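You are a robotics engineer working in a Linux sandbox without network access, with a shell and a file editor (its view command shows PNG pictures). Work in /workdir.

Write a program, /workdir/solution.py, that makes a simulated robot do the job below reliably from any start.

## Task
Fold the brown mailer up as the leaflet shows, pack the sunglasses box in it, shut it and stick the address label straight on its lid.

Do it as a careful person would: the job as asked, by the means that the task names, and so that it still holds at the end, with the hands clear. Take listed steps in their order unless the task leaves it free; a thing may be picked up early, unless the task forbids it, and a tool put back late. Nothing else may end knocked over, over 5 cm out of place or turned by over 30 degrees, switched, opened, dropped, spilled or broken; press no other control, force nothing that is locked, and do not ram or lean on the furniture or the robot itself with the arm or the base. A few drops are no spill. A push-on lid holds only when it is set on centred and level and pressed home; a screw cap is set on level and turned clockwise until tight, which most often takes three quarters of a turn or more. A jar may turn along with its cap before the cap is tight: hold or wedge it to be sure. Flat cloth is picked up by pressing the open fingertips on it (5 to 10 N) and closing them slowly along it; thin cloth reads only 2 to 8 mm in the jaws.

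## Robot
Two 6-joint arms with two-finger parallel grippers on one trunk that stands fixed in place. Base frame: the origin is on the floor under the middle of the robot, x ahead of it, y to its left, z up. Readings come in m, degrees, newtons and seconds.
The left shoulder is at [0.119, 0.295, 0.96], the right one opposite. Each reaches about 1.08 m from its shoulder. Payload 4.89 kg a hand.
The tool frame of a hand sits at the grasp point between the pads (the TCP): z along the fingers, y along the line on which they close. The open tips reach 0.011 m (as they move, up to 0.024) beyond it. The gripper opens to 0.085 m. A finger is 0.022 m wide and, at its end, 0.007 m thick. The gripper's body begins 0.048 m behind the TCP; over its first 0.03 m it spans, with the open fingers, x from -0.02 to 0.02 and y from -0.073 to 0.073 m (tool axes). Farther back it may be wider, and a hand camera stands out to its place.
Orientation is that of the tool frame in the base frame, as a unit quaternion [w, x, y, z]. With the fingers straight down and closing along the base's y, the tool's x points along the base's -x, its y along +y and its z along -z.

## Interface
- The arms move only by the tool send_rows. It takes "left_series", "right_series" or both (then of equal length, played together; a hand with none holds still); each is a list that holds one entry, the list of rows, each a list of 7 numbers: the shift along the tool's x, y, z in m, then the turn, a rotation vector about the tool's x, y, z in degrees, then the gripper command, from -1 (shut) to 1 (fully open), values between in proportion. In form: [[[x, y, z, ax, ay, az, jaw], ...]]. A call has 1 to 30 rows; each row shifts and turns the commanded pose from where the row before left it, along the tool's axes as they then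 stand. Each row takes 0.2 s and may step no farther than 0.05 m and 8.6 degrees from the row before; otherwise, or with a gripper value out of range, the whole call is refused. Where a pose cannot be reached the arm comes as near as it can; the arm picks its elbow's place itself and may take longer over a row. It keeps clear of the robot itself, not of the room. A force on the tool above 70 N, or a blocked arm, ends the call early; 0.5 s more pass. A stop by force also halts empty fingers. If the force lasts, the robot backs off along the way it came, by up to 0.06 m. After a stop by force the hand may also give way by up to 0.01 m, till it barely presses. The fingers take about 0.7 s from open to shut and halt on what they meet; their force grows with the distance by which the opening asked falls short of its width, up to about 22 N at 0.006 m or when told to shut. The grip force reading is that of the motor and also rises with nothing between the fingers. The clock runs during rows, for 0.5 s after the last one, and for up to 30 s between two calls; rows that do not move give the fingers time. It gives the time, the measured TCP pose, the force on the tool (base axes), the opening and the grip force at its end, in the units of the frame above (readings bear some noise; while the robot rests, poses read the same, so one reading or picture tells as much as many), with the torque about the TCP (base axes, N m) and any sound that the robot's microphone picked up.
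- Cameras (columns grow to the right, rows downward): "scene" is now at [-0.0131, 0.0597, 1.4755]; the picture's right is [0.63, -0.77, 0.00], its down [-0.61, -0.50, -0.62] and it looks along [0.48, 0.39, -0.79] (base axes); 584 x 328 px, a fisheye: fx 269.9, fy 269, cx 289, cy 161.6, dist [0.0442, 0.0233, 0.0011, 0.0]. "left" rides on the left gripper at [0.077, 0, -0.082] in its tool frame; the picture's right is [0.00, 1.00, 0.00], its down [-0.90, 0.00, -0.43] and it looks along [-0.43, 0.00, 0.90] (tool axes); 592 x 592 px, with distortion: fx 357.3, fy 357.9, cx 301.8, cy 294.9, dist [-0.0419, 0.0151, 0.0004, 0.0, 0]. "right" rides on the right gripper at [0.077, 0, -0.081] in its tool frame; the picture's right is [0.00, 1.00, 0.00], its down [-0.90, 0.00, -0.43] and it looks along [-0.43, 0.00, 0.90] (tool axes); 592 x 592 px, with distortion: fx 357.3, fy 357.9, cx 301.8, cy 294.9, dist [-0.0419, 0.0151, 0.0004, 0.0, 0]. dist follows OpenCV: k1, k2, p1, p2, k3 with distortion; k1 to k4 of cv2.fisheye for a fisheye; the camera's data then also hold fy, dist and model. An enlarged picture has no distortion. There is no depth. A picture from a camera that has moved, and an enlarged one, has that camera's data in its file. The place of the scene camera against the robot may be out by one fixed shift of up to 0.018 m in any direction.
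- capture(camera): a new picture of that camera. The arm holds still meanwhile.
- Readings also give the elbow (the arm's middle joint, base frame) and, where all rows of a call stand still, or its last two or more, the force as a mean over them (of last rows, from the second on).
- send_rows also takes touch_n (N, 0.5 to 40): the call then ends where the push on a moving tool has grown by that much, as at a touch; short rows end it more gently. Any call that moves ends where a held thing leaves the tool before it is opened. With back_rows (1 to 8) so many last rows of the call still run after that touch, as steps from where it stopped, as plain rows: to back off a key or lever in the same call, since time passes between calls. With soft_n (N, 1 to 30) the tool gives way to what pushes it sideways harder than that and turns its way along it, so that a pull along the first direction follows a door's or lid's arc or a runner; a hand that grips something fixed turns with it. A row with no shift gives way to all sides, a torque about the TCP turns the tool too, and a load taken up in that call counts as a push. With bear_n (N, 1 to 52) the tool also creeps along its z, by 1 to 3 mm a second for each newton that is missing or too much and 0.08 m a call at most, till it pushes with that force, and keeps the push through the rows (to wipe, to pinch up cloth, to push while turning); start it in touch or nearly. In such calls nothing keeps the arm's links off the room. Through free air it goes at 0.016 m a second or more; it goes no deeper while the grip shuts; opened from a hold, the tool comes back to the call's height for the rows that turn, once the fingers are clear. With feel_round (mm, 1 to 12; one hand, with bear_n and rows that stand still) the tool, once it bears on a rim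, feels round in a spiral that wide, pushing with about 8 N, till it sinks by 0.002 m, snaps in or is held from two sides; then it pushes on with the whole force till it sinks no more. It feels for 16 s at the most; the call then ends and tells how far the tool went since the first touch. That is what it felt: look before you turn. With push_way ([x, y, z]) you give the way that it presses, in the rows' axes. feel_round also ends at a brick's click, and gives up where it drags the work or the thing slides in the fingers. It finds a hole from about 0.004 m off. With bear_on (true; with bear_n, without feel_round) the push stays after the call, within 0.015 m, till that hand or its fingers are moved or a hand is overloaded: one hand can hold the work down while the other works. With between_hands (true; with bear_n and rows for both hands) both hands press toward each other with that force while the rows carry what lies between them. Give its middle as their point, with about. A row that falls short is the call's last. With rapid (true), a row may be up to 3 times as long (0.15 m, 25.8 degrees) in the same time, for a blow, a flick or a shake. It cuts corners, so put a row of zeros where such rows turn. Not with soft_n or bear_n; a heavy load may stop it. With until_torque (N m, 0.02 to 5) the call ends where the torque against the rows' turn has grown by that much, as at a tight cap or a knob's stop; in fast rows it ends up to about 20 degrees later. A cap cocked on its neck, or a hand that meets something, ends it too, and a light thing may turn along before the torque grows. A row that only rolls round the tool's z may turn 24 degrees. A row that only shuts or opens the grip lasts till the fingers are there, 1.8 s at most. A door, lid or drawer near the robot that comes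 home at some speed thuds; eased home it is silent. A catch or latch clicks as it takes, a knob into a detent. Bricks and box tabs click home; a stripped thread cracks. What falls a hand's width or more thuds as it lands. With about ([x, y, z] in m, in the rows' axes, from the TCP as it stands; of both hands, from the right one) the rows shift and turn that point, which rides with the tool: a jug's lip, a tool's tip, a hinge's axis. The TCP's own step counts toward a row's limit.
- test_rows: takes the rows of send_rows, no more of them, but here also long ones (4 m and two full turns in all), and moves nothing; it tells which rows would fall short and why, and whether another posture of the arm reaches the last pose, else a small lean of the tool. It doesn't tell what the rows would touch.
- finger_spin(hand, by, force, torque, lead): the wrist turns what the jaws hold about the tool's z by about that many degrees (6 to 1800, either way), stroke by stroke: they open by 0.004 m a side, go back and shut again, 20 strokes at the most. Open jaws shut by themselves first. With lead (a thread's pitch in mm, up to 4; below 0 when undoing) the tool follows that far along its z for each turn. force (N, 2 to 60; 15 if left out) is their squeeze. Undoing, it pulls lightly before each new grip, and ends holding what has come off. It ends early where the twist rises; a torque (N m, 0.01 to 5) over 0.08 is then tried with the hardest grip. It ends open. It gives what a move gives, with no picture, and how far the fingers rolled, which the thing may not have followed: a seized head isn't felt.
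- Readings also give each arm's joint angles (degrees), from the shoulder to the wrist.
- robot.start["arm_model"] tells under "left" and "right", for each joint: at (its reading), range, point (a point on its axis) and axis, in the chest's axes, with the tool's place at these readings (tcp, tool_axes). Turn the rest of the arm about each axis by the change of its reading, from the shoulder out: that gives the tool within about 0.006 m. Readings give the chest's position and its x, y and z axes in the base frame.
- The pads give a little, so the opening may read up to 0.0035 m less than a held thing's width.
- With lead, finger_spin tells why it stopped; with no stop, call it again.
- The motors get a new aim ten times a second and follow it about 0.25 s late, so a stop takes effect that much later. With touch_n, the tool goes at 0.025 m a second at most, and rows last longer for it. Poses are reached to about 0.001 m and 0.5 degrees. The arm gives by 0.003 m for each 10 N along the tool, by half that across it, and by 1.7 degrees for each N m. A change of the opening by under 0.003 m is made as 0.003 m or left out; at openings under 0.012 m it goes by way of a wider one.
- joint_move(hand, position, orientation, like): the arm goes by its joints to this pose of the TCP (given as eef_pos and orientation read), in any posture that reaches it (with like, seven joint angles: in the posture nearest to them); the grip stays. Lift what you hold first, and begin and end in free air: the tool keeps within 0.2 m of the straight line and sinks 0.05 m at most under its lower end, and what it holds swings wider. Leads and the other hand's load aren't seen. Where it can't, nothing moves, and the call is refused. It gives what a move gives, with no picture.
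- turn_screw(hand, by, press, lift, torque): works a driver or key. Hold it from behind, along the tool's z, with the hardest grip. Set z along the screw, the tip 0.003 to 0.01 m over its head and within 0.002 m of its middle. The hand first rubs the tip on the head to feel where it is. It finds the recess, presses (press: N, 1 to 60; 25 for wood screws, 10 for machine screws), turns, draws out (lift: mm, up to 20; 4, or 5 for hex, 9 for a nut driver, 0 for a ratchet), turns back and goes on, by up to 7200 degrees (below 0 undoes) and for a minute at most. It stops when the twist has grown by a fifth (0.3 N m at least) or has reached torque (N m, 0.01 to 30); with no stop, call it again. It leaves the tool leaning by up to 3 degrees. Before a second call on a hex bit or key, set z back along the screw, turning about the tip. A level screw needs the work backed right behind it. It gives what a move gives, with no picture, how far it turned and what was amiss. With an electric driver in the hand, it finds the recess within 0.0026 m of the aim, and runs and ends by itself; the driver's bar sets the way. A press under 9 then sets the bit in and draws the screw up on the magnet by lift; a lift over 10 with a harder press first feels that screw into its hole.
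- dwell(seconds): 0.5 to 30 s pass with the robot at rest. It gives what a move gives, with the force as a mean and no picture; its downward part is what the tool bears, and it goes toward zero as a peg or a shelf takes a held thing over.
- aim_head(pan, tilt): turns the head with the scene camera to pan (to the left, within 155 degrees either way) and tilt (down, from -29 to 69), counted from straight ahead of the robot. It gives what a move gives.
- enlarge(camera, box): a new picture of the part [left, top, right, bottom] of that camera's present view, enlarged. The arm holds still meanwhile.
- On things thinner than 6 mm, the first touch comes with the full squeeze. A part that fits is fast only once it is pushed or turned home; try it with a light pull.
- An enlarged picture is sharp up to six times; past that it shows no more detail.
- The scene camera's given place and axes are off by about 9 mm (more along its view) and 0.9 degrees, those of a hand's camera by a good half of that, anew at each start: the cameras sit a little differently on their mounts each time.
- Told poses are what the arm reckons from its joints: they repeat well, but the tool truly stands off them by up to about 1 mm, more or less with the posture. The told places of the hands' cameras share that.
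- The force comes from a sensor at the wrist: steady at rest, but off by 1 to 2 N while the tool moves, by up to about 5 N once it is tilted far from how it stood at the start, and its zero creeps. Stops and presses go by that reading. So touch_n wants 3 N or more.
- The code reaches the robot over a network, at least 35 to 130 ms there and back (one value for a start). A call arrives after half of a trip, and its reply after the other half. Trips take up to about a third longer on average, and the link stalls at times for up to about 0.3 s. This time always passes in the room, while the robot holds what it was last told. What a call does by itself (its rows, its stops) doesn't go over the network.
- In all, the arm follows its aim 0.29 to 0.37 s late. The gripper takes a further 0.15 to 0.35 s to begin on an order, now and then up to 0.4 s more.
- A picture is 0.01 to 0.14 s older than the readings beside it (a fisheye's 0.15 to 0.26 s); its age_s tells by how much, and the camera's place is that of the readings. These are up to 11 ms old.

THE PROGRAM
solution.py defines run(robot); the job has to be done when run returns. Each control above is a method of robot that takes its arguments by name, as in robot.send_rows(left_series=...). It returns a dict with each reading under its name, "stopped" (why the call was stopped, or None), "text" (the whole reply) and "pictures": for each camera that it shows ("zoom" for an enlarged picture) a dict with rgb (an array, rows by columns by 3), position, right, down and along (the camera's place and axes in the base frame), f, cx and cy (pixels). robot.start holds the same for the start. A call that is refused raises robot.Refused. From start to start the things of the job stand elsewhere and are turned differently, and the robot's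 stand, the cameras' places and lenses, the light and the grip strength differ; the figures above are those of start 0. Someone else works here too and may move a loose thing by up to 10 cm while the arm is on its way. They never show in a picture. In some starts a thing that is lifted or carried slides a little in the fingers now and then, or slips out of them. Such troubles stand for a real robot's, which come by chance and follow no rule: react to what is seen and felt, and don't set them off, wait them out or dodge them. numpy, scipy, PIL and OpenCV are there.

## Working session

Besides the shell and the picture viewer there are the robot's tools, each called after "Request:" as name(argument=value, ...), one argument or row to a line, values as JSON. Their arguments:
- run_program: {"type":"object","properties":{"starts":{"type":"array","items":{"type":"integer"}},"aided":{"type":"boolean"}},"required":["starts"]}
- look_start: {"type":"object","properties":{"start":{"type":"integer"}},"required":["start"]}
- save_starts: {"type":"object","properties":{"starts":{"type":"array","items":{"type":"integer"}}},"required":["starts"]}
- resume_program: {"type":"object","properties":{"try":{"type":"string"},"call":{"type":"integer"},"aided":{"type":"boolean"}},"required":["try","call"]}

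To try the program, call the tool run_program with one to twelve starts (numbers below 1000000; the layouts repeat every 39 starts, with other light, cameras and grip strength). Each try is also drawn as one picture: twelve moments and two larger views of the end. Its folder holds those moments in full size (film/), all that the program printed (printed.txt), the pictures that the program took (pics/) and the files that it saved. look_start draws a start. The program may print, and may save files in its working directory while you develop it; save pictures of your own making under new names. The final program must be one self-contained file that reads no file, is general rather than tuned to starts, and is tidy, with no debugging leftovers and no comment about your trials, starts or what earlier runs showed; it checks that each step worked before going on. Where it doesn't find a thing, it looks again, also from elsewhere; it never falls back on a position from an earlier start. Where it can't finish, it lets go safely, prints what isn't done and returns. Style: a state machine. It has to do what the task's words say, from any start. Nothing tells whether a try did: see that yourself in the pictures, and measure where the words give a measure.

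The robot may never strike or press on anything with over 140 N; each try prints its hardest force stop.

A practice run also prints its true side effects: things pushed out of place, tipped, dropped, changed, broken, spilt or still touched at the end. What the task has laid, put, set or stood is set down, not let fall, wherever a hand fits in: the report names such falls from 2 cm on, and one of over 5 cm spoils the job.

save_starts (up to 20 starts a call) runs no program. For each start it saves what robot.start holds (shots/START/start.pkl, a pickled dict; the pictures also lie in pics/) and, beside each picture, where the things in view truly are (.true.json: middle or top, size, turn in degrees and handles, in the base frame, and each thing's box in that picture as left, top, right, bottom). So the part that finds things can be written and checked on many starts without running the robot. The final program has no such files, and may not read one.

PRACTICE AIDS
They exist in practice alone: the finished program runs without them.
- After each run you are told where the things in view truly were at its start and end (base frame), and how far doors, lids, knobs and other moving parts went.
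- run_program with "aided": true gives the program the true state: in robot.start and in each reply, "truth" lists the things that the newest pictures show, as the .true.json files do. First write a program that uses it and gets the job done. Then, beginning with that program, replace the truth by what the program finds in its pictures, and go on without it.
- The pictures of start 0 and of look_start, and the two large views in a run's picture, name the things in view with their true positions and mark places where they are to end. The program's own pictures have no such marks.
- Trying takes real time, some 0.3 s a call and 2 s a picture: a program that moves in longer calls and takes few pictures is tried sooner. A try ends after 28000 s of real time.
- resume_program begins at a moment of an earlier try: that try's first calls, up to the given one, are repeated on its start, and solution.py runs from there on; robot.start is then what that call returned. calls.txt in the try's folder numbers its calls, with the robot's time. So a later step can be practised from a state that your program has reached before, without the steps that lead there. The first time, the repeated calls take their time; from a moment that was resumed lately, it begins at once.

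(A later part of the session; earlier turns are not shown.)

Request:
run_program(
  starts=[1001,1354,2087,3120,4413,5562,6718,7891,8230,9047,10566,12345],
  aided=false,
)

```text
start 1001: the program ran to its end; ended at 822 s after 453 calls; force stops 1, the hardest at 73 N; side effects: none; picture: runs/063_start1001/film.png
truly, at the start (base frame, m): brown mailer middle [0.645, 0.309, 0.741], turned -63.0 degrees; sunglasses box middle [0.895, 0.055, 0.758], turned 31.0 degrees; brown mailer inside top [0.648, 0.311, 0.743], turned -63.0 degrees; address label middle [1.021, 0.237, 0.815], turned -62.0 degrees; brow pad middle [0.424, 0.485, 0.754], turned -45.0 degrees; ear grip middle [0.474, 0.535, 0.764], turned -45.0 degrees; brown mailer left front ear middle [0.51, 0.376, 0.741], turned to -0.0 degrees (shut 90.0, open 0.0); brown mailer left wall top middle [0.569, 0.455, 0.741], turned to 0.0 degrees (shut 90.0, open 0.0); brown mailer left inner wall middle [0.553, 0.486, 0.741], turned to 0.0 degrees (shut 90.0, open 0.0); brown mailer left outer wall middle [0.585, 0.424, 0.741], turned to -0.0 degrees (shut 90.0, open 0.0); side shield middle [0.526, 0.587, 0.772], turned -45.0 degrees; brow pad middle [0.363, 0.546, 0.754], turned -45.0 degrees; ear grip middle [0.413, 0.595, 0.764], turned -45.0 degrees; brown mailer front wall middle [0.565, 0.268, 0.741], turned to 0.0 degrees (shut 90.0, open 0.0); left sport temple middle [0.578, 0.647, 0.816], turned -45.0 degrees; brown mailer right inner wall middle [0.736, 0.132, 0.741], turned to 0.0 degrees (shut 90.0, open 0.0)
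truly, at the end (base frame, m): brown mailer middle [0.686, 0.32, 0.741], turned -100.0 degrees; sunglasses box middle [0.693, 0.318, 0.761], turned 79.0 degrees; brown mailer inside top [0.69, 0.319, 0.743], turned -100.0 degrees; address label middle [0.688, 0.304, 0.804], turned -100.0 degrees; brown mailer lid middle [0.687, 0.32, 0.802], turned to 91.5 degrees (shut 90.0, open 0.0); brown mailer right wall top middle [0.669, 0.226, 0.805], turned to 85.7 degrees (shut 90.0, open 0.0); brown mailer left wall top middle [0.703, 0.414, 0.805], turned to 86.1 degrees (shut 90.0, open 0.0); brown mailer front wall middle [0.628, 0.331, 0.773], turned to 89.4 degrees (shut 90.0, open 0.0); brown mailer tuck flap middle [0.631, 0.33, 0.772], turned to 88.1 degrees (shut 90.0, open 0.0); brown mailer right lid wing middle [0.672, 0.235, 0.779], turned to 92.6 degrees (shut 90.0, open 0.0); brown mailer right front ear middle [0.637, 0.232, 0.772], turned to 89.5 degrees (shut 90.0, open 0.0); brown mailer right inner wall middle [0.67, 0.23, 0.774], turned to 93.7 degrees (shut 90.0, open 0.0); brown mailer right outer wall middle [0.668, 0.223, 0.773], turned to 89.6 degrees (shut 90.0, open 0.0); brown mailer left lid wing middle [0.702, 0.405, 0.779], turned to 92.6 degrees (shut 90.0, open 0.0); brown mailer left front ear middle [0.67, 0.42, 0.772], turned to 89.5 degrees (shut 90.0, open 0.0); brown mailer back wall middle [0.744, 0.31, 0.773], turned to 90.8 degrees (shut 90.0, open 0.0)
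truly, parts that move: brown mailer left front ear turns from 90 (shut) to 0 (open) degrees: -0 at the start, -1.8 to 160.6 on the way, 89.5 at the end; brown mailer left wall top turns from 90 (shut) to 0 (open) degrees: 0 at the start, 0 to 98.9 on the way, 86.1 at the end; brown mailer left inner wall turns from 90 (shut) to 0 (open) degrees: 0 at the start, 0 to 99.5 on the way, 93.2 at the end; brown mailer left outer wall turns from 90 (shut) to 0 (open) degrees: -0 at the start, -0 to 90.4 on the way, 89.6 at the end; brown mailer front wall turns from 90 (shut) to 0 (open) degrees: 0 at the start, -1.3 to 135.2 on the way, 89.4 at the end; brown mailer right inner wall turns from 90 (shut) to 0 (open) degrees: 0 at the start, 0 to 109.5 on the way, 93.7 at the end; brown mailer left back ear turns from 90 (shut) to 0 (open) degrees: 0 at the start, -72.8 to 157.9 on the way, 89.5 at the end; brown mailer back wall turns from 90 (shut) to 0 (open) degrees: -0 at the start, -0.7 to 160.6 on the way, 90.8 at the end
fold_ears: the right arm stopped: stopped in row 23 (right hand): the force on the tool passed its limit at 73 N (the readings are from after the stop); the commanded pose is now the measured one
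The label lies 0.6 degrees from straight.
The mailer is folded, packed, shut and labelled.

start 1354: the program ran to its end; ended at 798 s after 419 calls; force stops 0; side effects: none; picture: runs/063_start1354/film.png
truly, at the start (base frame, m): brown mailer middle [0.597, -0.265, 0.741], turned -59.0 degrees; sunglasses box middle [0.586, -0.533, 0.758], turned -132.0 degrees; brown mailer inside top [0.601, -0.263, 0.743], turned -59.0 degrees; address label middle [0.73, -0.564, 0.815], turned -88.0 degrees; ear grip middle [0.613, 0.093, 0.764], turned -90.0 degrees; brow pad middle [0.543, 0.093, 0.754], turned -90.0 degrees; side shield middle [0.686, 0.093, 0.772], turned -90.0 degrees; brown mailer left inner wall middle [0.494, -0.095, 0.741], turned to 0.0 degrees (shut 90.0, open 0.0); brown mailer left back ear middle [0.611, -0.115, 0.741], turned to 0.0 degrees (shut 90.0, open 0.0); brown mailer left wall top middle [0.512, -0.124, 0.741], turned to 0.0 degrees (shut 90.0, open 0.0); left sport temple middle [0.766, 0.099, 0.816], turned -90.0 degrees; ear grip middle [0.613, 0.179, 0.764], turned -90.0 degrees; brown mailer left lid wing middle [0.694, -0.077, 0.741], turned to 0.0 degrees (shut 90.0, open 0.0); brown mailer left outer wall middle [0.53, -0.154, 0.741], turned to -0.0 degrees (shut 90.0, open 0.0); brow pad middle [0.543, 0.179, 0.754], turned -90.0 degrees; side shield middle [0.686, 0.179, 0.772], turned -90.0 degrees
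truly, at the end (base frame, m): brown mailer middle [0.609, -0.211, 0.741], turned -67.0 degrees; brown mailer inside top [0.613, -0.209, 0.743], turned -67.0 degrees; address label middle [0.616, -0.223, 0.804], turned -68.0 degrees; brown mailer lid middle [0.61, -0.21, 0.802], turned to 91.5 degrees (shut 90.0, open 0.0); brown mailer right wall top middle [0.647, -0.298, 0.805], turned to 87.5 degrees (shut 90.0, open 0.0); brown mailer left wall top middle [0.572, -0.123, 0.805], turned to 84.3 degrees (shut 90.0, open 0.0); brown mailer front wall middle [0.555, -0.234, 0.773], turned to 89.4 degrees (shut 90.0, open 0.0); brown mailer tuck flap middle [0.558, -0.233, 0.772], turned to 88.1 degrees (shut 90.0, open 0.0); brown mailer right lid wing middle [0.644, -0.289, 0.779], turned to 92.6 degrees (shut 90.0, open 0.0); brown mailer right front ear middle [0.616, -0.311, 0.772], turned to 89.5 degrees (shut 90.0, open 0.0); brown mailer right inner wall middle [0.645, -0.295, 0.774], turned to 91.8 degrees (shut 90.0, open 0.0); brown mailer right outer wall middle [0.648, -0.301, 0.773], turned to 89.6 degrees (shut 90.0, open 0.0); brown mailer left lid wing middle [0.577, -0.131, 0.779], turned to 91.6 degrees (shut 90.0, open 0.0); brown mailer left front ear middle [0.542, -0.136, 0.772], turned to 89.6 degrees (shut 90.0, open 0.0); brown mailer back wall middle [0.663, -0.188, 0.773], turned to 90.8 degrees (shut 90.0, open 0.0); brown mailer left inner wall middle [0.574, -0.126, 0.774], turned to 95.0 degrees (shut 90.0, open 0.0)
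truly, parts that move: brown mailer left inner wall turns from 90 (shut) to 0 (open) degrees: 0 at the start, 0 to 110.5 on the way, 95 at the end; brown mailer left back ear turns from 90 (shut) to 0 (open) degrees: 0 at the start, -72.8 to 156.5 on the way, 89.5 at the end; brown mailer left wall top turns from 90 (shut) to 0 (open) degrees: 0 at the start, -0.3 to 98 on the way, 84.3 at the end; brown mailer left lid wing turns from 90 (shut) to 0 (open) degrees: 0 at the start, 0 to 156.3 on the way, 91.6 at the end; brown mailer left outer wall turns from 90 (shut) to 0 (open) degrees: -0 at the start, -0 to 90.5 on the way, 89.6 at the end; brown mailer front wall turns from 90 (shut) to 0 (open) degrees: 0 at the start, -1.4 to 135.7 on the way, 89.4 at the end; brown mailer right front ear turns from 90 (shut) to 0 (open) degrees: -0 at the start, -2.5 to 160.9 on the way, 89.5 at the end; brown mailer left front ear turns from 90 (shut) to 0 (open) degrees: -0 at the start, -2.5 to 161.7 on the way, 89.6 at the end
The label lies 0.9 degrees from straight.
The mailer is folded, packed, shut and labelled.

start 2087: the program ran to its end; ended at 787 s after 412 calls; force stops 0; side effects: none; picture: runs/063_start2087/film.png
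truly, at the start (base frame, m): brown mailer middle [0.661, 0.353, 0.741], turned -31.0 degrees; sunglasses box middle [0.882, 0.133, 0.758], turned -93.0 degrees; brown mailer inside top [0.663, 0.356, 0.743], turned -31.0 degrees; address label middle [0.982, 0.275, 0.815], turned -77.0 degrees; brown mailer left wall top middle [0.52, 0.438, 0.741], turned to 0.0 degrees (shut 90.0, open 0.0); brown mailer left inner wall middle [0.49, 0.455, 0.741], turned to 0.0 degrees (shut 90.0, open 0.0); brown mailer left outer wall middle [0.55, 0.42, 0.741], turned to -0.0 degrees (shut 90.0, open 0.0); brown mailer left front ear middle [0.511, 0.339, 0.741], turned to -0.0 degrees (shut 90.0, open 0.0); brown mailer left back ear middle [0.603, 0.492, 0.741], turned to 0.0 degrees (shut 90.0, open 0.0); brow pad middle [0.424, 0.556, 0.754], turned -45.0 degrees; ear grip middle [0.474, 0.605, 0.764], turned -45.0 degrees; brown mailer front wall middle [0.615, 0.276, 0.741], turned to 0.0 degrees (shut 90.0, open 0.0); brown mailer back wall middle [0.708, 0.431, 0.741], turned to -0.0 degrees (shut 90.0, open 0.0); side shield middle [0.526, 0.657, 0.772], turned -45.0 degrees; brown mailer left lid wing middle [0.659, 0.564, 0.741], turned to 0.0 degrees (shut 90.0, open 0.0); brow pad middle [0.363, 0.617, 0.754], turned -45.0 degrees
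truly, at the end (base frame, m): brown mailer middle [0.683, 0.394, 0.741], turned -93.0 degrees; sunglasses box middle [0.691, 0.392, 0.761], turned 87.0 degrees; brown mailer inside top [0.687, 0.394, 0.743], turned -93.0 degrees; address label middle [0.685, 0.379, 0.804], turned -92.0 degrees; brown mailer lid middle [0.684, 0.394, 0.802], turned to 91.5 degrees (shut 90.0, open 0.0); brown mailer right wall top middle [0.679, 0.299, 0.805], turned to 85.5 degrees (shut 90.0, open 0.0); brown mailer left wall top middle [0.688, 0.489, 0.805], turned to 86.2 degrees (shut 90.0, open 0.0); brown mailer front wall middle [0.624, 0.397, 0.773], turned to 89.4 degrees (shut 90.0, open 0.0); brown mailer tuck flap middle [0.627, 0.397, 0.772], turned to 88.1 degrees (shut 90.0, open 0.0); brown mailer right lid wing middle [0.68, 0.307, 0.779], turned to 91.3 degrees (shut 90.0, open 0.0); brown mailer right front ear middle [0.646, 0.3, 0.772], turned to 89.5 degrees (shut 90.0, open 0.0); brown mailer right inner wall middle [0.679, 0.302, 0.774], turned to 93.8 degrees (shut 90.0, open 0.0); brown mailer left lid wing middle [0.688, 0.48, 0.779], turned to 91.4 degrees (shut 90.0, open 0.0); brown mailer right outer wall middle [0.678, 0.295, 0.773], turned to 89.6 degrees (shut 90.0, open 0.0); brown mailer left front ear middle [0.655, 0.49, 0.772], turned to 89.5 degrees (shut 90.0, open 0.0); brown mailer back wall middle [0.742, 0.391, 0.773], turned to 90.8 degrees (shut 90.0, open 0.0)
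truly, parts that move: brown mailer left wall top turns from 90 (shut) to 0 (open) degrees: 0 at the start, 0 to 98.9 on the way, 86.2 at the end; brown mailer left inner wall turns from 90 (shut) to 0 (open) degrees: 0 at the start, 0 to 111.1 on the way, 93.1 at the end; brown mailer left outer wall turns from 90 (shut) to 0 (open) degrees: -0 at the start, -0 to 90.4 on the way, 89.6 at the end; brown mailer left front ear turns from 90 (shut) to 0 (open) degrees: -0 at the start, -0 to 160.3 on the way, 89.5 at the end; brown mailer left back ear turns from 90 (shut) to 0 (open) degrees: 0 at the start, -73.6 to 158.1 on the way, 89.5 at the end; brown mailer front wall turns from 90 (shut) to 0 (open) degrees: 0 at the start, -1.4 to 134 on the way, 89.4 at the end; brown mailer back wall turns from 90 (shut) to 0 (open) degrees: -0 at the start, -0.7 to 160.8 on the way, 90.8 at the end; brown mailer left lid wing turns from 90 (shut) to 0 (open) degrees: 0 at the start, 0 to 155.6 on the way, 91.4 at the end
The label lies 1.1 degrees from straight.
The mailer is folded, packed, shut and labelled.

start 3120: the program ran to its end; ended at 802 s after 445 calls; force stops 0; side effects: none; picture: runs/063_start3120/film.png
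truly, at the start (base frame, m): brown mailer middle [0.581, 0.401, 0.741], turned -97.0 degrees; sunglasses box middle [0.827, 0.114, 0.758], turned -112.0 degrees; brown mailer inside top [0.585, 0.401, 0.743], turned -97.0 degrees; address label middle [0.967, 0.177, 0.815], turned -49.0 degrees; brow pad middle [0.389, 0.52, 0.754], turned -45.0 degrees; brown mailer front wall middle [0.492, 0.413, 0.741], turned to 0.0 degrees (shut 90.0, open 0.0); ear grip middle [0.438, 0.57, 0.764], turned -45.0 degrees; brown mailer left front ear middle [0.508, 0.533, 0.741], turned to -0.0 degrees (shut 90.0, open 0.0); brown mailer right front ear middle [0.478, 0.292, 0.741], turned to -0.0 degrees (shut 90.0, open 0.0); side shield middle [0.49, 0.622, 0.772], turned -45.0 degrees; brow pad middle [0.328, 0.581, 0.754], turned -45.0 degrees; ear grip middle [0.378, 0.631, 0.764], turned -45.0 degrees; brown mailer left outer wall middle [0.598, 0.53, 0.741], turned to -0.0 degrees (shut 90.0, open 0.0); left sport temple middle [0.543, 0.682, 0.816], turned -45.0 degrees; brown mailer right outer wall middle [0.565, 0.273, 0.741], turned to -0.0 degrees (shut 90.0, open 0.0); side shield middle [0.43, 0.683, 0.772], turned -45.0 degrees
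truly, at the end (base frame, m): brown mailer middle [0.671, 0.357, 0.741], turned -99.0 degrees; sunglasses box middle [0.676, 0.352, 0.761], turned 82.0 degrees; brown mailer inside top [0.675, 0.356, 0.743], turned -99.0 degrees; address label middle [0.967, 0.177, 0.815], turned -49.0 degrees; brown mailer tuck flap middle [0.608, 0.366, 0.869], turned to 39.1 degrees (shut 90.0, open 0.0); brown mailer lid middle [0.682, 0.355, 0.838], turned to 53.7 degrees (shut 90.0, open 0.0); brown mailer right lid wing middle [0.655, 0.272, 0.819], turned to 91.4 degrees (shut 90.0, open 0.0); brown mailer left lid wing middle [0.681, 0.443, 0.819], turned to 90.3 degrees (shut 90.0, open 0.0); brown mailer right wall top middle [0.656, 0.263, 0.805], turned to 82.9 degrees (shut 90.0, open 0.0); brown mailer left wall top middle [0.686, 0.451, 0.805], turned to 85.9 degrees (shut 90.0, open 0.0); brown mailer front wall middle [0.613, 0.366, 0.773], turned to 90.7 degrees (shut 90.0, open 0.0); brown mailer right front ear middle [0.624, 0.268, 0.771], turned to 89.7 degrees (shut 90.0, open 0.0); brown mailer right inner wall middle [0.657, 0.266, 0.774], turned to 96.4 degrees (shut 90.0, open 0.0); brown mailer left front ear middle [0.654, 0.456, 0.771], turned to 89.5 degrees (shut 90.0, open 0.0); brown mailer right outer wall middle [0.656, 0.259, 0.773], turned to 89.6 degrees (shut 90.0, open 0.0); brown mailer left inner wall middle [0.685, 0.447, 0.774], turned to 93.5 degrees (shut 90.0, open 0.0)
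truly, parts that move: brown mailer front wall turns from 90 (shut) to 0 (open) degrees: 0 at the start, -1.1 to 134.5 on the way, 90.7 at the end; brown mailer left front ear turns from 90 (shut) to 0 (open) degrees: -0 at the start, -0.6 to 158.9 on the way, 89.5 at the end; brown mailer right front ear turns from 90 (shut) to 0 (open) degrees: -0 at the start, -0.6 to 161.2 on the way, 89.7 at the end; brown mailer left outer wall turns from 90 (shut) to 0 (open) degrees: -0 at the start, -0 to 90.4 on the way, 89.6 at the end; brown mailer right outer wall turns from 90 (shut) to 0 (open) degrees: -0 at the start, -0.1 to 90.5 on the way, 89.6 at the end; brown mailer back wall turns from 90 (shut) to 0 (open) degrees: -0 at the start, -0.6 to 160.5 on the way, 91 at the end; brown mailer left back ear turns from 90 (shut) to 0 (open) degrees: 0 at the start, -72.4 to 158.2 on the way, 89.5 at the end; brown mailer left wall top turns from 90 (shut) to 0 (open) degrees: 0 at the start, 0 to 98.9 on the way, 85.9 at the end
shut: the lid is not shut
shut: the lid is not shut
shut: the mailer has been moved
shut: the mailer has been moved
Not done: shutting the mailer, sticking the label on

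start 4413: the program ran to its end; ended at 795 s after 432 calls; force stops 0; side effects: none; picture: runs/063_start4413/film.png
truly, at the start (base frame, m): brown mailer middle [0.593, 0.406, 0.741], turned -64.0 degrees; sunglasses box middle [0.808, 0.131, 0.758], turned 151.0 degrees; brown mailer inside top [0.596, 0.408, 0.743], turned -64.0 degrees; address label middle [0.896, 0.236, 0.815], turned -10.0 degrees; brown mailer left outer wall middle [0.537, 0.523, 0.741], turned to -0.0 degrees (shut 90.0, open 0.0); brown mailer left front ear middle [0.46, 0.477, 0.741], turned to -0.0 degrees (shut 90.0, open 0.0); brown mailer left wall top middle [0.522, 0.555, 0.741], turned to 0.0 degrees (shut 90.0, open 0.0); brown mailer left inner wall middle [0.507, 0.586, 0.741], turned to 0.0 degrees (shut 90.0, open 0.0); brown mailer front wall middle [0.511, 0.367, 0.741], turned to 0.0 degrees (shut 90.0, open 0.0); brown mailer left back ear middle [0.621, 0.554, 0.741], turned to 0.0 degrees (shut 90.0, open 0.0); ear grip middle [0.403, 0.605, 0.764], turned -45.0 degrees; side shield middle [0.455, 0.657, 0.772], turned -45.0 degrees; left sport temple middle [0.507, 0.717, 0.816], turned -45.0 degrees; brow pad middle [0.354, 0.556, 0.754], turned -45.0 degrees; brown mailer back wall middle [0.674, 0.445, 0.741], turned to -0.0 degrees (shut 90.0, open 0.0); brown mailer left lid wing middle [0.708, 0.583, 0.741], turned to 0.0 degrees (shut 90.0, open 0.0)
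truly, at the end (base frame, m): brown mailer middle [0.607, 0.39, 0.741], turned -93.0 degrees; sunglasses box middle [0.615, 0.389, 0.761], turned -92.0 degrees; brown mailer inside top [0.611, 0.39, 0.743], turned -93.0 degrees; address label middle [0.608, 0.375, 0.804], turned -93.0 degrees; brown mailer lid middle [0.608, 0.39, 0.802], turned to 91.5 degrees (shut 90.0, open 0.0); brown mailer right wall top middle [0.603, 0.295, 0.805], turned to 84.7 degrees (shut 90.0, open 0.0); brown mailer left wall top middle [0.612, 0.486, 0.805], turned to 86.0 degrees (shut 90.0, open 0.0); brown mailer front wall middle [0.548, 0.393, 0.773], turned to 89.4 degrees (shut 90.0, open 0.0); brown mailer tuck flap middle [0.551, 0.393, 0.772], turned to 88.1 degrees (shut 90.0, open 0.0); brown mailer right lid wing middle [0.604, 0.305, 0.779], turned to 92.4 degrees (shut 90.0, open 0.0); brown mailer right front ear middle [0.57, 0.297, 0.772], turned to 89.5 degrees (shut 90.0, open 0.0); brown mailer right inner wall middle [0.603, 0.299, 0.774], turned to 94.7 degrees (shut 90.0, open 0.0); brown mailer right outer wall middle [0.602, 0.292, 0.773], turned to 89.6 degrees (shut 90.0, open 0.0); brown mailer left lid wing middle [0.613, 0.477, 0.779], turned to 90.0 degrees (shut 90.0, open 0.0); brown mailer left front ear middle [0.579, 0.487, 0.772], turned to 89.5 degrees (shut 90.0, open 0.0); brown mailer back wall middle [0.666, 0.388, 0.773], turned to 90.8 degrees (shut 90.0, open 0.0)
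truly, parts that move: brown mailer left outer wall turns from 90 (shut) to 0 (open) degrees: -0 at the start, -0 to 90.4 on the way, 89.6 at the end; brown mailer left front ear turns from 90 (shut) to 0 (open) degrees: -0 at the start, -1.6 to 159.6 on the way, 89.5 at the end; brown mailer left wall top turns from 90 (shut) to 0 (open) degrees: 0 at the start, 0 to 98.9 on the way, 86 at the end; brown mailer left inner wall turns from 90 (shut) to 0 (open) degrees: 0 at the start, 0 to 110.2 on the way, 93.3 at the end; brown mailer front wall turns from 90 (shut) to 0 (open) degrees: 0 at the start, -1.3 to 135.1 on the way, 89.4 at the end; brown mailer left back ear turns from 90 (shut) to 0 (open) degrees: 0 at the start, -73.8 to 157.1 on the way, 89.5 at the end; brown mailer back wall turns from 90 (shut) to 0 (open) degrees: -0 at the start, -0.7 to 160.9 on the way, 90.8 at the end; brown mailer left lid wing turns from 90 (shut) to 0 (open) degrees: 0 at the start, 0 to 153.5 on the way, 90 at the end
The label lies 0.3 degrees from straight.
The mailer is folded, packed, shut and labelled.

start 5562: the program ran to its end; ended at 773 s after 426 calls; force stops 0; side effects: none; picture: runs/063_start5562/film.png
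truly, at the start (base frame, m): brown mailer middle [0.62, 0.316, 0.741], turned -49.0 degrees; sunglasses box middle [0.831, 0.063, 0.758], turned 150.0 degrees; brown mailer inside top [0.623, 0.318, 0.743], turned -49.0 degrees; address label middle [0.977, 0.18, 0.815], turned -28.0 degrees; brown mailer left outer wall middle [0.534, 0.413, 0.741], turned to -0.0 degrees (shut 90.0, open 0.0); brown mailer left front ear middle [0.473, 0.347, 0.741], turned to -0.0 degrees (shut 90.0, open 0.0); brown mailer left wall top middle [0.511, 0.439, 0.741], turned to 0.0 degrees (shut 90.0, open 0.0); brown mailer left inner wall middle [0.488, 0.465, 0.741], turned to 0.0 degrees (shut 90.0, open 0.0); brown mailer left back ear middle [0.607, 0.465, 0.741], turned to 0.0 degrees (shut 90.0, open 0.0); brown mailer front wall middle [0.552, 0.256, 0.741], turned to 0.0 degrees (shut 90.0, open 0.0); brow pad middle [0.389, 0.52, 0.754], turned -45.0 degrees; ear grip middle [0.438, 0.57, 0.764], turned -45.0 degrees; brown mailer back wall middle [0.688, 0.376, 0.741], turned to -0.0 degrees (shut 90.0, open 0.0); brown mailer right front ear middle [0.633, 0.166, 0.741], turned to -0.0 degrees (shut 90.0, open 0.0); side shield middle [0.49, 0.622, 0.772], turned -45.0 degrees; brown mailer left lid wing middle [0.682, 0.517, 0.741], turned to 0.0 degrees (shut 90.0, open 0.0)
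truly, at the end (base frame, m): brown mailer middle [0.645, 0.365, 0.741], turned -95.0 degrees; sunglasses box middle [0.653, 0.364, 0.761], turned -95.0 degrees; brown mailer inside top [0.649, 0.365, 0.743], turned -95.0 degrees; address label middle [0.647, 0.351, 0.804], turned -94.0 degrees; brown mailer lid middle [0.646, 0.365, 0.802], turned to 91.5 degrees (shut 90.0, open 0.0); brown mailer right wall top middle [0.637, 0.271, 0.805], turned to 85.1 degrees (shut 90.0, open 0.0); brown mailer left wall top middle [0.653, 0.46, 0.805], turned to 85.1 degrees (shut 90.0, open 0.0); brown mailer front wall middle [0.586, 0.37, 0.773], turned to 89.4 degrees (shut 90.0, open 0.0); brown mailer tuck flap middle [0.589, 0.37, 0.772], turned to 88.1 degrees (shut 90.0, open 0.0); brown mailer right lid wing middle [0.639, 0.278, 0.779], turned to 89.1 degrees (shut 90.0, open 0.0); brown mailer right front ear middle [0.604, 0.273, 0.772], turned to 89.6 degrees (shut 90.0, open 0.0); brown mailer right inner wall middle [0.637, 0.274, 0.774], turned to 94.2 degrees (shut 90.0, open 0.0); brown mailer right outer wall middle [0.637, 0.267, 0.773], turned to 89.6 degrees (shut 90.0, open 0.0); brown mailer left lid wing middle [0.653, 0.452, 0.779], turned to 89.7 degrees (shut 90.0, open 0.0); brown mailer left front ear middle [0.62, 0.463, 0.772], turned to 89.5 degrees (shut 90.0, open 0.0); brown mailer back wall middle [0.703, 0.36, 0.773], turned to 90.8 degrees (shut 90.0, open 0.0)
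truly, parts that move: brown mailer left outer wall turns from 90 (shut) to 0 (open) degrees: -0 at the start, -0 to 90.4 on the way, 89.6 at the end; brown mailer left front ear turns from 90 (shut) to 0 (open) degrees: -0 at the start, -0.8 to 158.9 on the way, 89.5 at the end; brown mailer left wall top turns from 90 (shut) to 0 (open) degrees: 0 at the start, 0 to 98.9 on the way, 85.1 at the end; brown mailer left inner wall turns from 90 (shut) to 0 (open) degrees: 0 at the start, 0 to 109 on the way, 94.2 at the end; brown mailer left back ear turns from 90 (shut) to 0 (open) degrees: 0 at the start, -73.4 to 159.1 on the way, 89.5 at the end; brown mailer front wall turns from 90 (shut) to 0 (open) degrees: 0 at the start, -1.4 to 134.6 on the way, 89.4 at the end; brown mailer back wall turns from 90 (shut) to 0 (open) degrees: -0 at the start, -0.7 to 160.9 on the way, 90.8 at the end; brown mailer right front ear turns from 90 (shut) to 0 (open) degrees: -0 at the start, -0.8 to 160.3 on the way, 89.6 at the end
The label lies 0.7 degrees from straight.
The mailer is folded, packed, shut and labelled.

start 6718: the program ran to its end; ended at 799 s after 418 calls; force stops 0; side effects: none; picture: runs/063_start6718/film.png
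truly, at the start (base frame, m): brown mailer middle [0.593, -0.23, 0.741], turned -78.0 degrees; sunglasses box middle [0.606, -0.504, 0.758], turned -14.0 degrees; brown mailer inside top [0.597, -0.229, 0.743], turned -78.0 degrees; address label middle [0.764, -0.495, 0.815], turned -56.0 degrees; brown mailer left front ear middle [0.481, -0.13, 0.741], turned to -0.0 degrees (shut 90.0, open 0.0); brown mailer left inner wall middle [0.552, -0.035, 0.741], turned to 0.0 degrees (shut 90.0, open 0.0); brown mailer left wall top middle [0.559, -0.069, 0.741], turned to 0.0 degrees (shut 90.0, open 0.0); brown mailer left outer wall middle [0.566, -0.103, 0.741], turned to -0.0 degrees (shut 90.0, open 0.0); brow pad middle [0.543, 0.093, 0.754], turned -90.0 degrees; ear grip middle [0.613, 0.093, 0.764], turned -90.0 degrees; brown mailer left back ear middle [0.655, -0.093, 0.741], turned to 0.0 degrees (shut 90.0, open 0.0); brown mailer front wall middle [0.505, -0.249, 0.741], turned to 0.0 degrees (shut 90.0, open 0.0); brown mailer right front ear middle [0.532, -0.367, 0.741], turned to -0.0 degrees (shut 90.0, open 0.0); brow pad middle [0.543, 0.179, 0.754], turned -90.0 degrees; side shield middle [0.686, 0.093, 0.772], turned -90.0 degrees; brown mailer right inner wall middle [0.635, -0.425, 0.741], turned to 0.0 degrees (shut 90.0, open 0.0)
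truly, at the end (base frame, m): brown mailer middle [0.609, -0.206, 0.741], turned -68.0 degrees; brown mailer inside top [0.613, -0.205, 0.743], turned -68.0 degrees; address label middle [0.617, -0.219, 0.804], turned -69.0 degrees; brown mailer lid middle [0.61, -0.206, 0.802], turned to 91.5 degrees (shut 90.0, open 0.0); brown mailer right wall top middle [0.645, -0.294, 0.805], turned to 85.7 degrees (shut 90.0, open 0.0); brown mailer left wall top middle [0.574, -0.118, 0.805], turned to 84.1 degrees (shut 90.0, open 0.0); brown mailer front wall middle [0.554, -0.228, 0.773], turned to 89.4 degrees (shut 90.0, open 0.0); brown mailer tuck flap middle [0.557, -0.227, 0.772], turned to 88.1 degrees (shut 90.0, open 0.0); brown mailer right lid wing middle [0.642, -0.285, 0.779], turned to 92.7 degrees (shut 90.0, open 0.0); brown mailer right front ear middle [0.614, -0.307, 0.772], turned to 89.5 degrees (shut 90.0, open 0.0); brown mailer right inner wall middle [0.643, -0.291, 0.774], turned to 93.7 degrees (shut 90.0, open 0.0); brown mailer right outer wall middle [0.646, -0.298, 0.773], turned to 89.6 degrees (shut 90.0, open 0.0); brown mailer left lid wing middle [0.578, -0.125, 0.779], turned to 91.4 degrees (shut 90.0, open 0.0); brown mailer left front ear middle [0.544, -0.13, 0.772], turned to 89.5 degrees (shut 90.0, open 0.0); brown mailer back wall middle [0.664, -0.184, 0.773], turned to 90.8 degrees (shut 90.0, open 0.0); brown mailer left inner wall middle [0.576, -0.121, 0.774], turned to 95.2 degrees (shut 90.0, open 0.0)
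truly, parts that move: brown mailer left front ear turns from 90 (shut) to 0 (open) degrees: -0 at the start, -2.1 to 159.4 on the way, 89.5 at the end; brown mailer left inner wall turns from 90 (shut) to 0 (open) degrees: 0 at the start, 0 to 109.3 on the way, 95.2 at the end; brown mailer left wall top turns from 90 (shut) to 0 (open) degrees: 0 at the start, -0.3 to 95.7 on the way, 84.1 at the end; brown mailer left outer wall turns from 90 (shut) to 0 (open) degrees: -0 at the start, -0 to 90.4 on the way, 89.6 at the end; brown mailer left back ear turns from 90 (shut) to 0 (open) degrees: 0 at the start, -72.8 to 155.9 on the way, 89.5 at the end; brown mailer front wall turns from 90 (shut) to 0 (open) degrees: 0 at the start, -1 to 135.4 on the way, 89.4 at the end; brown mailer right front ear turns from 90 (shut) to 0 (open) degrees: -0 at the start, -2.1 to 160.5 on the way, 89.5 at the end; brown mailer right inner wall turns from 90 (shut) to 0 (open) degrees: 0 at the start, 0 to 109.3 on the way, 93.7 at the end
The label lies 0.7 degrees from straight.
The mailer is folded, packed, shut and labelled.

start 7891: the program ran to its end; ended at 842 s after 452 calls; force stops 0; side effects: none; picture: runs/063_start7891/film.png
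truly, at the start (base frame, m): brown mailer middle [0.649, 0.355, 0.741], turned -6.0 degrees; sunglasses box middle [0.822, 0.116, 0.758], turned 163.0 degrees; brown mailer inside top [0.649, 0.359, 0.743], turned -6.0 degrees; address label middle [0.938, 0.283, 0.815], turned -40.0 degrees; brown mailer left back ear middle [0.537, 0.456, 0.741], turned to 0.0 degrees (shut 90.0, open 0.0); brown mailer left inner wall middle [0.451, 0.375, 0.741], turned to 0.0 degrees (shut 90.0, open 0.0); brown mailer left wall top middle [0.485, 0.372, 0.741], turned to 0.0 degrees (shut 90.0, open 0.0); ear grip middle [0.403, 0.605, 0.764], turned -45.0 degrees; brown mailer left outer wall middle [0.519, 0.368, 0.741], turned to -0.0 degrees (shut 90.0, open 0.0); brow pad middle [0.354, 0.556, 0.754], turned -45.0 degrees; brown mailer left lid wing middle [0.558, 0.545, 0.741], turned to 0.0 degrees (shut 90.0, open 0.0); side shield middle [0.455, 0.657, 0.772], turned -45.0 degrees; left sport temple middle [0.507, 0.717, 0.816], turned -45.0 degrees; brown mailer left front ear middle [0.519, 0.278, 0.741], turned to -0.0 degrees (shut 90.0, open 0.0); brown mailer back wall middle [0.658, 0.445, 0.741], turned to -0.0 degrees (shut 90.0, open 0.0); ear grip middle [0.342, 0.666, 0.764], turned -45.0 degrees
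truly, at the end (base frame, m): brown mailer middle [0.609, 0.394, 0.741], turned -91.0 degrees; sunglasses box middle [0.616, 0.393, 0.761], turned -91.0 degrees; brown mailer inside top [0.613, 0.394, 0.743], turned -91.0 degrees; address label middle [0.611, 0.379, 0.804], turned -91.0 degrees; brown mailer lid middle [0.609, 0.394, 0.802], turned to 91.5 degrees (shut 90.0, open 0.0); brown mailer right wall top middle [0.607, 0.299, 0.805], turned to 84.4 degrees (shut 90.0, open 0.0); brown mailer left wall top middle [0.61, 0.489, 0.805], turned to 85.4 degrees (shut 90.0, open 0.0); brown mailer front wall middle [0.549, 0.395, 0.773], turned to 89.4 degrees (shut 90.0, open 0.0); brown mailer tuck flap middle [0.552, 0.395, 0.772], turned to 88.1 degrees (shut 90.0, open 0.0); brown mailer right lid wing middle [0.608, 0.308, 0.779], turned to 91.1 degrees (shut 90.0, open 0.0); brown mailer right front ear middle [0.574, 0.3, 0.772], turned to 89.5 degrees (shut 90.0, open 0.0); brown mailer right inner wall middle [0.607, 0.303, 0.774], turned to 94.9 degrees (shut 90.0, open 0.0); brown mailer right outer wall middle [0.607, 0.296, 0.773], turned to 89.6 degrees (shut 90.0, open 0.0); brown mailer left lid wing middle [0.611, 0.481, 0.779], turned to 91.3 degrees (shut 90.0, open 0.0); brown mailer left front ear middle [0.577, 0.49, 0.772], turned to 89.5 degrees (shut 90.0, open 0.0); brown mailer back wall middle [0.667, 0.393, 0.773], turned to 90.8 degrees (shut 90.0, open 0.0)
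truly, parts that move: brown mailer left back ear turns from 90 (shut) to 0 (open) degrees: 0 at the start, -72.8 to 158.5 on the way, 89.5 at the end; brown mailer left inner wall turns from 90 (shut) to 0 (open) degrees: 0 at the start, 0 to 110.4 on the way, 93.9 at the end; brown mailer left wall top turns from 90 (shut) to 0 (open) degrees: 0 at the start, 0 to 98.9 on the way, 85.4 at the end; brown mailer left outer wall turns from 90 (shut) to 0 (open) degrees: -0 at the start, -0 to 90.4 on the way, 89.6 at the end; brown mailer left lid wing turns from 90 (shut) to 0 (open) degrees: 0 at the start, 0 to 155.5 on the way, 91.3 at the end; brown mailer left front ear turns from 90 (shut) to 0 (open) degrees: -0 at the start, -1 to 159.9 on the way, 89.5 at the end; brown mailer back wall turns from 90 (shut) to 0 (open) degrees: -0 at the start, -0.7 to 160.7 on the way, 90.8 at the end; brown mailer lid turns from 90 (shut) to 0 (open) degrees: -0 at the start, -0.9 to 91.5 on the way, 91.5 at the end
The label lies 0.0 degrees from straight.
The mailer is folded, packed, shut and labelled.

start 8230: the program ran to its end; ended at 802 s after 443 calls; force stops 0; side effects: none; picture: runs/063_start8230/film.png
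truly, at the start (base frame, m): brown mailer middle [0.642, 0.358, 0.741], turned 13.0 degrees; sunglasses box middle [0.814, 0.152, 0.758], turned -90.0 degrees; brown mailer inside top [0.641, 0.361, 0.743], turned 13.0 degrees; address label middle [0.954, 0.288, 0.815], turned -8.0 degrees; brown mailer left lid wing middle [0.494, 0.508, 0.741], turned to 0.0 degrees (shut 90.0, open 0.0); brown mailer lid middle [0.601, 0.532, 0.741], turned to -0.0 degrees (shut 90.0, open 0.0); left sport temple middle [0.507, 0.717, 0.816], turned -45.0 degrees; brown mailer left back ear middle [0.504, 0.417, 0.741], turned to 0.0 degrees (shut 90.0, open 0.0); side shield middle [0.455, 0.657, 0.772], turned -45.0 degrees; ear grip middle [0.403, 0.605, 0.764], turned -45.0 degrees; brown mailer back wall middle [0.621, 0.446, 0.741], turned to -0.0 degrees (shut 90.0, open 0.0); brown mailer tuck flap middle [0.582, 0.615, 0.741], turned to -0.0 degrees (shut 90.0, open 0.0); brow pad middle [0.354, 0.556, 0.754], turned -45.0 degrees; brown mailer left outer wall middle [0.515, 0.328, 0.741], turned to -0.0 degrees (shut 90.0, open 0.0); brown mailer right lid wing middle [0.709, 0.558, 0.741], turned to 0.0 degrees (shut 90.0, open 0.0); right sport temple middle [0.454, 0.77, 0.816], turned -45.0 degrees
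truly, at the end (base frame, m): brown mailer middle [0.612, 0.392, 0.741], turned -92.0 degrees; sunglasses box middle [0.622, 0.391, 0.761], turned 88.0 degrees; brown mailer inside top [0.616, 0.392, 0.743], turned -92.0 degrees; address label middle [0.615, 0.376, 0.804], turned -92.0 degrees; brown mailer lid middle [0.613, 0.392, 0.802], turned to 91.5 degrees (shut 90.0, open 0.0); brown mailer right wall top middle [0.608, 0.297, 0.805], turned to 85.4 degrees (shut 90.0, open 0.0); brown mailer left wall top middle [0.615, 0.488, 0.805], turned to 87.8 degrees (shut 90.0, open 0.0); brown mailer front wall middle [0.553, 0.395, 0.773], turned to 89.4 degrees (shut 90.0, open 0.0); brown mailer tuck flap middle [0.556, 0.394, 0.772], turned to 88.1 degrees (shut 90.0, open 0.0); brown mailer right lid wing middle [0.61, 0.306, 0.779], turned to 91.8 degrees (shut 90.0, open 0.0); brown mailer right front ear middle [0.575, 0.299, 0.772], turned to 89.5 degrees (shut 90.0, open 0.0); brown mailer right inner wall middle [0.609, 0.301, 0.774], turned to 93.9 degrees (shut 90.0, open 0.0); brown mailer right outer wall middle [0.608, 0.294, 0.773], turned to 89.6 degrees (shut 90.0, open 0.0); brown mailer left lid wing middle [0.616, 0.479, 0.779], turned to 90.4 degrees (shut 90.0, open 0.0); brown mailer left front ear middle [0.582, 0.489, 0.772], turned to 89.5 degrees (shut 90.0, open 0.0); brown mailer back wall middle [0.67, 0.39, 0.773], turned to 90.8 degrees (shut 90.0, open 0.0)
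truly, parts that move: brown mailer left lid wing turns from 90 (shut) to 0 (open) degrees: 0 at the start, 0 to 154.5 on the way, 90.4 at the end; brown mailer lid turns from 90 (shut) to 0 (open) degrees: -0 at the start, -0.9 to 91.5 on the way, 91.5 at the end; brown mailer left back ear turns from 90 (shut) to 0 (open) degrees: 0 at the start, -74.3 to 157.2 on the way, 89.5 at the end; brown mailer back wall turns from 90 (shut) to 0 (open) degrees: -0 at the start, -0.7 to 161 on the way, 90.8 at the end; brown mailer tuck flap turns from 90 (shut) to 0 (open) degrees: -0 at the start, -0 to 117.9 on the way, 88.1 at the end; brown mailer left outer wall turns from 90 (shut) to 0 (open) degrees: -0 at the start, -0 to 90.4 on the way, 89.6 at the end; brown mailer right lid wing turns from 90 (shut) to 0 (open) degrees: 0 at the start, 0 to 157.2 on the way, 91.8 at the end; brown mailer left wall top turns from 90 (shut) to 0 (open) degrees: -0 at the start, -0 to 98.9 on the way, 87.8 at the end
The label lies 0.2 degrees from straight.
The mailer is folded, packed, shut and labelled.

start 9047: the program ran to its end; ended at 871 s after 456 calls; force stops 0; side effects: none; picture: runs/063_start9047/film.png
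truly, at the start (base frame, m): brown mailer middle [0.675, 0.346, 0.741], turned -19.0 degrees; sunglasses box middle [0.866, 0.116, 0.758], turned 12.0 degrees; brown mailer inside top [0.677, 0.35, 0.743], turned -19.0 degrees; address label middle [0.965, 0.292, 0.815], turned -56.0 degrees; left sport temple middle [0.543, 0.682, 0.816], turned -45.0 degrees; side shield middle [0.49, 0.622, 0.772], turned -45.0 degrees; ear grip middle [0.438, 0.57, 0.764], turned -45.0 degrees; right sport temple middle [0.49, 0.735, 0.816], turned -45.0 degrees; brown mailer left lid wing middle [0.628, 0.552, 0.741], turned to 0.0 degrees (shut 90.0, open 0.0); brown mailer left back ear middle [0.589, 0.469, 0.741], turned to 0.0 degrees (shut 90.0, open 0.0); side shield middle [0.43, 0.683, 0.772], turned -45.0 degrees; brow pad middle [0.389, 0.52, 0.754], turned -45.0 degrees; ear grip middle [0.378, 0.631, 0.764], turned -45.0 degrees; brown mailer left inner wall middle [0.486, 0.409, 0.741], turned to 0.0 degrees (shut 90.0, open 0.0); brown mailer left wall top middle [0.519, 0.398, 0.741], turned to 0.0 degrees (shut 90.0, open 0.0); brown mailer left outer wall middle [0.552, 0.387, 0.741], turned to -0.0 degrees (shut 90.0, open 0.0)
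truly, at the end (base frame, m): brown mailer middle [0.643, 0.36, 0.741], turned -95.0 degrees; brown mailer inside top [0.647, 0.359, 0.743], turned -95.0 degrees; address label middle [0.645, 0.346, 0.804], turned -95.0 degrees; brown mailer lid middle [0.644, 0.36, 0.802], turned to 91.5 degrees (shut 90.0, open 0.0); brown mailer right wall top middle [0.635, 0.265, 0.805], turned to 87.1 degrees (shut 90.0, open 0.0); brown mailer left wall top middle [0.652, 0.454, 0.805], turned to 86.5 degrees (shut 90.0, open 0.0); brown mailer front wall middle [0.584, 0.365, 0.773], turned to 89.4 degrees (shut 90.0, open 0.0); brown mailer tuck flap middle [0.587, 0.365, 0.772], turned to 88.1 degrees (shut 90.0, open 0.0); brown mailer right lid wing middle [0.637, 0.274, 0.779], turned to 92.0 degrees (shut 90.0, open 0.0); brown mailer right front ear middle [0.602, 0.268, 0.772], turned to 89.5 degrees (shut 90.0, open 0.0); brown mailer right inner wall middle [0.635, 0.269, 0.774], turned to 92.3 degrees (shut 90.0, open 0.0); brown mailer right outer wall middle [0.635, 0.261, 0.773], turned to 89.6 degrees (shut 90.0, open 0.0); brown mailer left lid wing middle [0.652, 0.445, 0.779], turned to 92.4 degrees (shut 90.0, open 0.0); brown mailer left front ear middle [0.619, 0.457, 0.772], turned to 89.5 degrees (shut 90.0, open 0.0); brown mailer back wall middle [0.702, 0.354, 0.773], turned to 90.8 degrees (shut 90.0, open 0.0); brown mailer left inner wall middle [0.651, 0.451, 0.774], turned to 92.9 degrees (shut 90.0, open 0.0)
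truly, parts that move: brown mailer left lid wing turns from 90 (shut) to 0 (open) degrees: 0 at the start, 0 to 157.5 on the way, 92.4 at the end; brown mailer left back ear turns from 90 (shut) to 0 (open) degrees: 0 at the start, -71.9 to 158.8 on the way, 89.5 at the end; brown mailer left inner wall turns from 90 (shut) to 0 (open) degrees: 0 at the start, 0 to 109 on the way, 92.9 at the end; brown mailer left wall top turns from 90 (shut) to 0 (open) degrees: 0 at the start, 0 to 98.8 on the way, 86.5 at the end; brown mailer left outer wall turns from 90 (shut) to 0 (open) degrees: -0 at the start, -0 to 90.4 on the way, 89.6 at the end; brown mailer back wall turns from 90 (shut) to 0 (open) degrees: -0 at the start, -0.8 to 160.3 on the way, 90.8 at the end; brown mailer lid turns from 90 (shut) to 0 (open) degrees: -0 at the start, -1 to 91.5 on the way, 91.5 at the end; brown mailer front wall turns from 90 (shut) to 0 (open) degrees: 0 at the start, -1.2 to 134.9 on the way, 89.4 at the end
roll_side: the side wall springs open
The label lies 0.4 degrees from straight.
The mailer is folded, packed, shut and labelled.

start 10566: the program ran to its end; ended at 842 s after 479 calls; force stops 0; side effects: none; picture: runs/063_start10566/film.png
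truly, at the start (base frame, m): brown mailer middle [0.693, 0.417, 0.741], turned 37.0 degrees; sunglasses box middle [0.811, 0.137, 0.758], turned 71.0 degrees; brown mailer inside top [0.691, 0.42, 0.743], turned 37.0 degrees; address label middle [0.923, 0.31, 0.815], turned -33.0 degrees; left sport temple middle [0.507, 0.717, 0.816], turned -45.0 degrees; right sport temple middle [0.454, 0.77, 0.816], turned -45.0 degrees; side shield middle [0.455, 0.657, 0.772], turned -45.0 degrees; ear grip middle [0.403, 0.605, 0.764], turned -45.0 degrees; side shield middle [0.394, 0.718, 0.772], turned -45.0 degrees; brown mailer tuck flap middle [0.536, 0.63, 0.741], turned to -0.0 degrees (shut 90.0, open 0.0); ear grip middle [0.342, 0.666, 0.764], turned -45.0 degrees; brow pad middle [0.354, 0.556, 0.754], turned -45.0 degrees; brown mailer lid middle [0.587, 0.561, 0.741], turned to -0.0 degrees (shut 90.0, open 0.0); brown mailer left lid wing middle [0.497, 0.496, 0.741], turned to 0.0 degrees (shut 90.0, open 0.0); brow pad middle [0.293, 0.617, 0.754], turned -45.0 degrees; brown mailer right lid wing middle [0.675, 0.628, 0.741], turned to 0.0 degrees (shut 90.0, open 0.0)
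truly, at the end (base frame, m): brown mailer middle [0.607, 0.395, 0.741], turned -89.0 degrees; sunglasses box middle [0.616, 0.394, 0.761], turned -89.0 degrees; brown mailer inside top [0.611, 0.395, 0.743], turned -89.0 degrees; address label middle [0.61, 0.381, 0.804], turned -88.0 degrees; brown mailer lid middle [0.608, 0.395, 0.802], turned to 91.5 degrees (shut 90.0, open 0.0); brown mailer right wall top middle [0.609, 0.3, 0.805], turned to 80.9 degrees (shut 90.0, open 0.0); brown mailer left wall top middle [0.605, 0.491, 0.805], turned to 86.1 degrees (shut 90.0, open 0.0); brown mailer front wall middle [0.548, 0.394, 0.773], turned to 89.4 degrees (shut 90.0, open 0.0); brown mailer tuck flap middle [0.551, 0.394, 0.772], turned to 88.1 degrees (shut 90.0, open 0.0); brown mailer right lid wing middle [0.61, 0.309, 0.779], turned to 92.0 degrees (shut 90.0, open 0.0); brown mailer right front ear middle [0.576, 0.299, 0.772], turned to 89.5 degrees (shut 90.0, open 0.0); brown mailer right inner wall middle [0.609, 0.304, 0.775], turned to 98.3 degrees (shut 90.0, open 0.0); brown mailer right outer wall middle [0.609, 0.297, 0.773], turned to 89.6 degrees (shut 90.0, open 0.0); brown mailer left lid wing middle [0.606, 0.482, 0.779], turned to 92.0 degrees (shut 90.0, open 0.0); brown mailer left front ear middle [0.572, 0.49, 0.772], turned to 89.5 degrees (shut 90.0, open 0.0); brown mailer back wall middle [0.666, 0.397, 0.773], turned to 90.7 degrees (shut 90.0, open 0.0)
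truly, parts that move: brown mailer tuck flap turns from 90 (shut) to 0 (open) degrees: -0 at the start, -0 to 125.3 on the way, 88.1 at the end; brown mailer lid turns from 90 (shut) to 0 (open) degrees: -0 at the start, -0.8 to 91.5 on the way, 91.5 at the end; brown mailer left lid wing turns from 90 (shut) to 0 (open) degrees: 0 at the start, 0 to 157 on the way, 92 at the end; brown mailer right lid wing turns from 90 (shut) to 0 (open) degrees: 0 at the start, 0 to 157 on the way, 92 at the end; brown mailer back wall turns from 90 (shut) to 0 (open) degrees: -0 at the start, -0.7 to 160.8 on the way, 90.7 at the end; brown mailer left back ear turns from 90 (shut) to 0 (open) degrees: 0 at the start, -73.3 to 157.2 on the way, 89.5 at the end; brown mailer left outer wall turns from 90 (shut) to 0 (open) degrees: -0 at the start, -0.1 to 90.4 on the way, 89.6 at the end; brown mailer right back ear turns from 90 (shut) to 0 (open) degrees: 0 at the start, -73.3 to 154.7 on the way, 89.5 at the end
The label lies 0.3 degrees from straight.
The mailer is folded, packed, shut and labelled.

start 12345: the program ran to its end; ended at 761 s after 421 calls; force stops 0; side effects: none; picture: runs/063_start12345/film.png
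truly, at the start (base frame, m): brown mailer middle [0.654, 0.323, 0.741], turned -63.0 degrees; sunglasses box middle [0.841, 0.1, 0.758], turned -91.0 degrees; brown mailer inside top [0.657, 0.325, 0.743], turned -63.0 degrees; address label middle [0.995, 0.279, 0.815], turned -77.0 degrees; brown mailer left wall top middle [0.579, 0.47, 0.741], turned to 0.0 degrees (shut 90.0, open 0.0); brown mailer left inner wall middle [0.564, 0.5, 0.741], turned to 0.0 degrees (shut 90.0, open 0.0); brown mailer left back ear middle [0.678, 0.471, 0.741], turned to 0.0 degrees (shut 90.0, open 0.0); brown mailer left outer wall middle [0.595, 0.439, 0.741], turned to -0.0 degrees (shut 90.0, open 0.0); left sport temple middle [0.543, 0.682, 0.816], turned -45.0 degrees; side shield middle [0.49, 0.622, 0.772], turned -45.0 degrees; brown mailer left lid wing middle [0.764, 0.503, 0.741], turned to 0.0 degrees (shut 90.0, open 0.0); brown mailer left front ear middle [0.519, 0.391, 0.741], turned to -0.0 degrees (shut 90.0, open 0.0); ear grip middle [0.438, 0.57, 0.764], turned -45.0 degrees; brown mailer back wall middle [0.735, 0.364, 0.741], turned to -0.0 degrees (shut 90.0, open 0.0); right sport temple middle [0.49, 0.735, 0.816], turned -45.0 degrees; brown mailer lid middle [0.814, 0.404, 0.741], turned to -0.0 degrees (shut 90.0, open 0.0)
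truly, at the end (base frame, m): brown mailer middle [0.65, 0.359, 0.741], turned -96.0 degrees; sunglasses box middle [0.657, 0.356, 0.761], turned 84.0 degrees; brown mailer inside top [0.654, 0.358, 0.743], turned -96.0 degrees; address label middle [0.649, 0.343, 0.804], turned -97.0 degrees; brown mailer lid middle [0.65, 0.359, 0.802], turned to 91.5 degrees (shut 90.0, open 0.0); brown mailer right wall top middle [0.639, 0.264, 0.805], turned to 83.6 degrees (shut 90.0, open 0.0); brown mailer left wall top middle [0.66, 0.453, 0.805], turned to 85.0 degrees (shut 90.0, open 0.0); brown mailer front wall middle [0.591, 0.365, 0.773], turned to 89.4 degrees (shut 90.0, open 0.0); brown mailer tuck flap middle [0.594, 0.365, 0.772], turned to 88.1 degrees (shut 90.0, open 0.0); brown mailer right lid wing middle [0.641, 0.273, 0.779], turned to 92.0 degrees (shut 90.0, open 0.0); brown mailer right front ear middle [0.606, 0.268, 0.772], turned to 89.5 degrees (shut 90.0, open 0.0); brown mailer right inner wall middle [0.639, 0.268, 0.774], turned to 95.7 degrees (shut 90.0, open 0.0); brown mailer right outer wall middle [0.639, 0.261, 0.773], turned to 89.6 degrees (shut 90.0, open 0.0); brown mailer left lid wing middle [0.66, 0.445, 0.779], turned to 90.4 degrees (shut 90.0, open 0.0); brown mailer left front ear middle [0.627, 0.457, 0.772], turned to 89.5 degrees (shut 90.0, open 0.0); brown mailer back wall middle [0.708, 0.352, 0.773], turned to 90.8 degrees (shut 90.0, open 0.0)
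truly, parts that move: brown mailer left wall top turns from 90 (shut) to 0 (open) degrees: 0 at the start, 0 to 98.7 on the way, 85 at the end; brown mailer left inner wall turns from 90 (shut) to 0 (open) degrees: 0 at the start, 0 to 110.5 on the way, 94.4 at the end; brown mailer left back ear turns from 90 (shut) to 0 (open) degrees: 0 at the start, -72.7 to 158 on the way, 89.5 at the end; brown mailer left outer wall turns from 90 (shut) to 0 (open) degrees: -0 at the start, -0 to 90.4 on the way, 89.6 at the end; brown mailer left lid wing turns from 90 (shut) to 0 (open) degrees: 0 at the start, 0 to 155.6 on the way, 90.4 at the end; brown mailer left front ear turns from 90 (shut) to 0 (open) degrees: -0 at the start, -0 to 160 on the way, 89.5 at the end; brown mailer back wall turns from 90 (shut) to 0 (open) degrees: -0 at the start, -0.7 to 160.5 on the way, 90.8 at the end; brown mailer lid turns from 90 (shut) to 0 (open) degrees: -0 at the start, -0.9 to 91.5 on the way, 91.5 at the end
The label lies 0.1 degrees from straight.
The mailer is folded, packed, shut and labelled.
```

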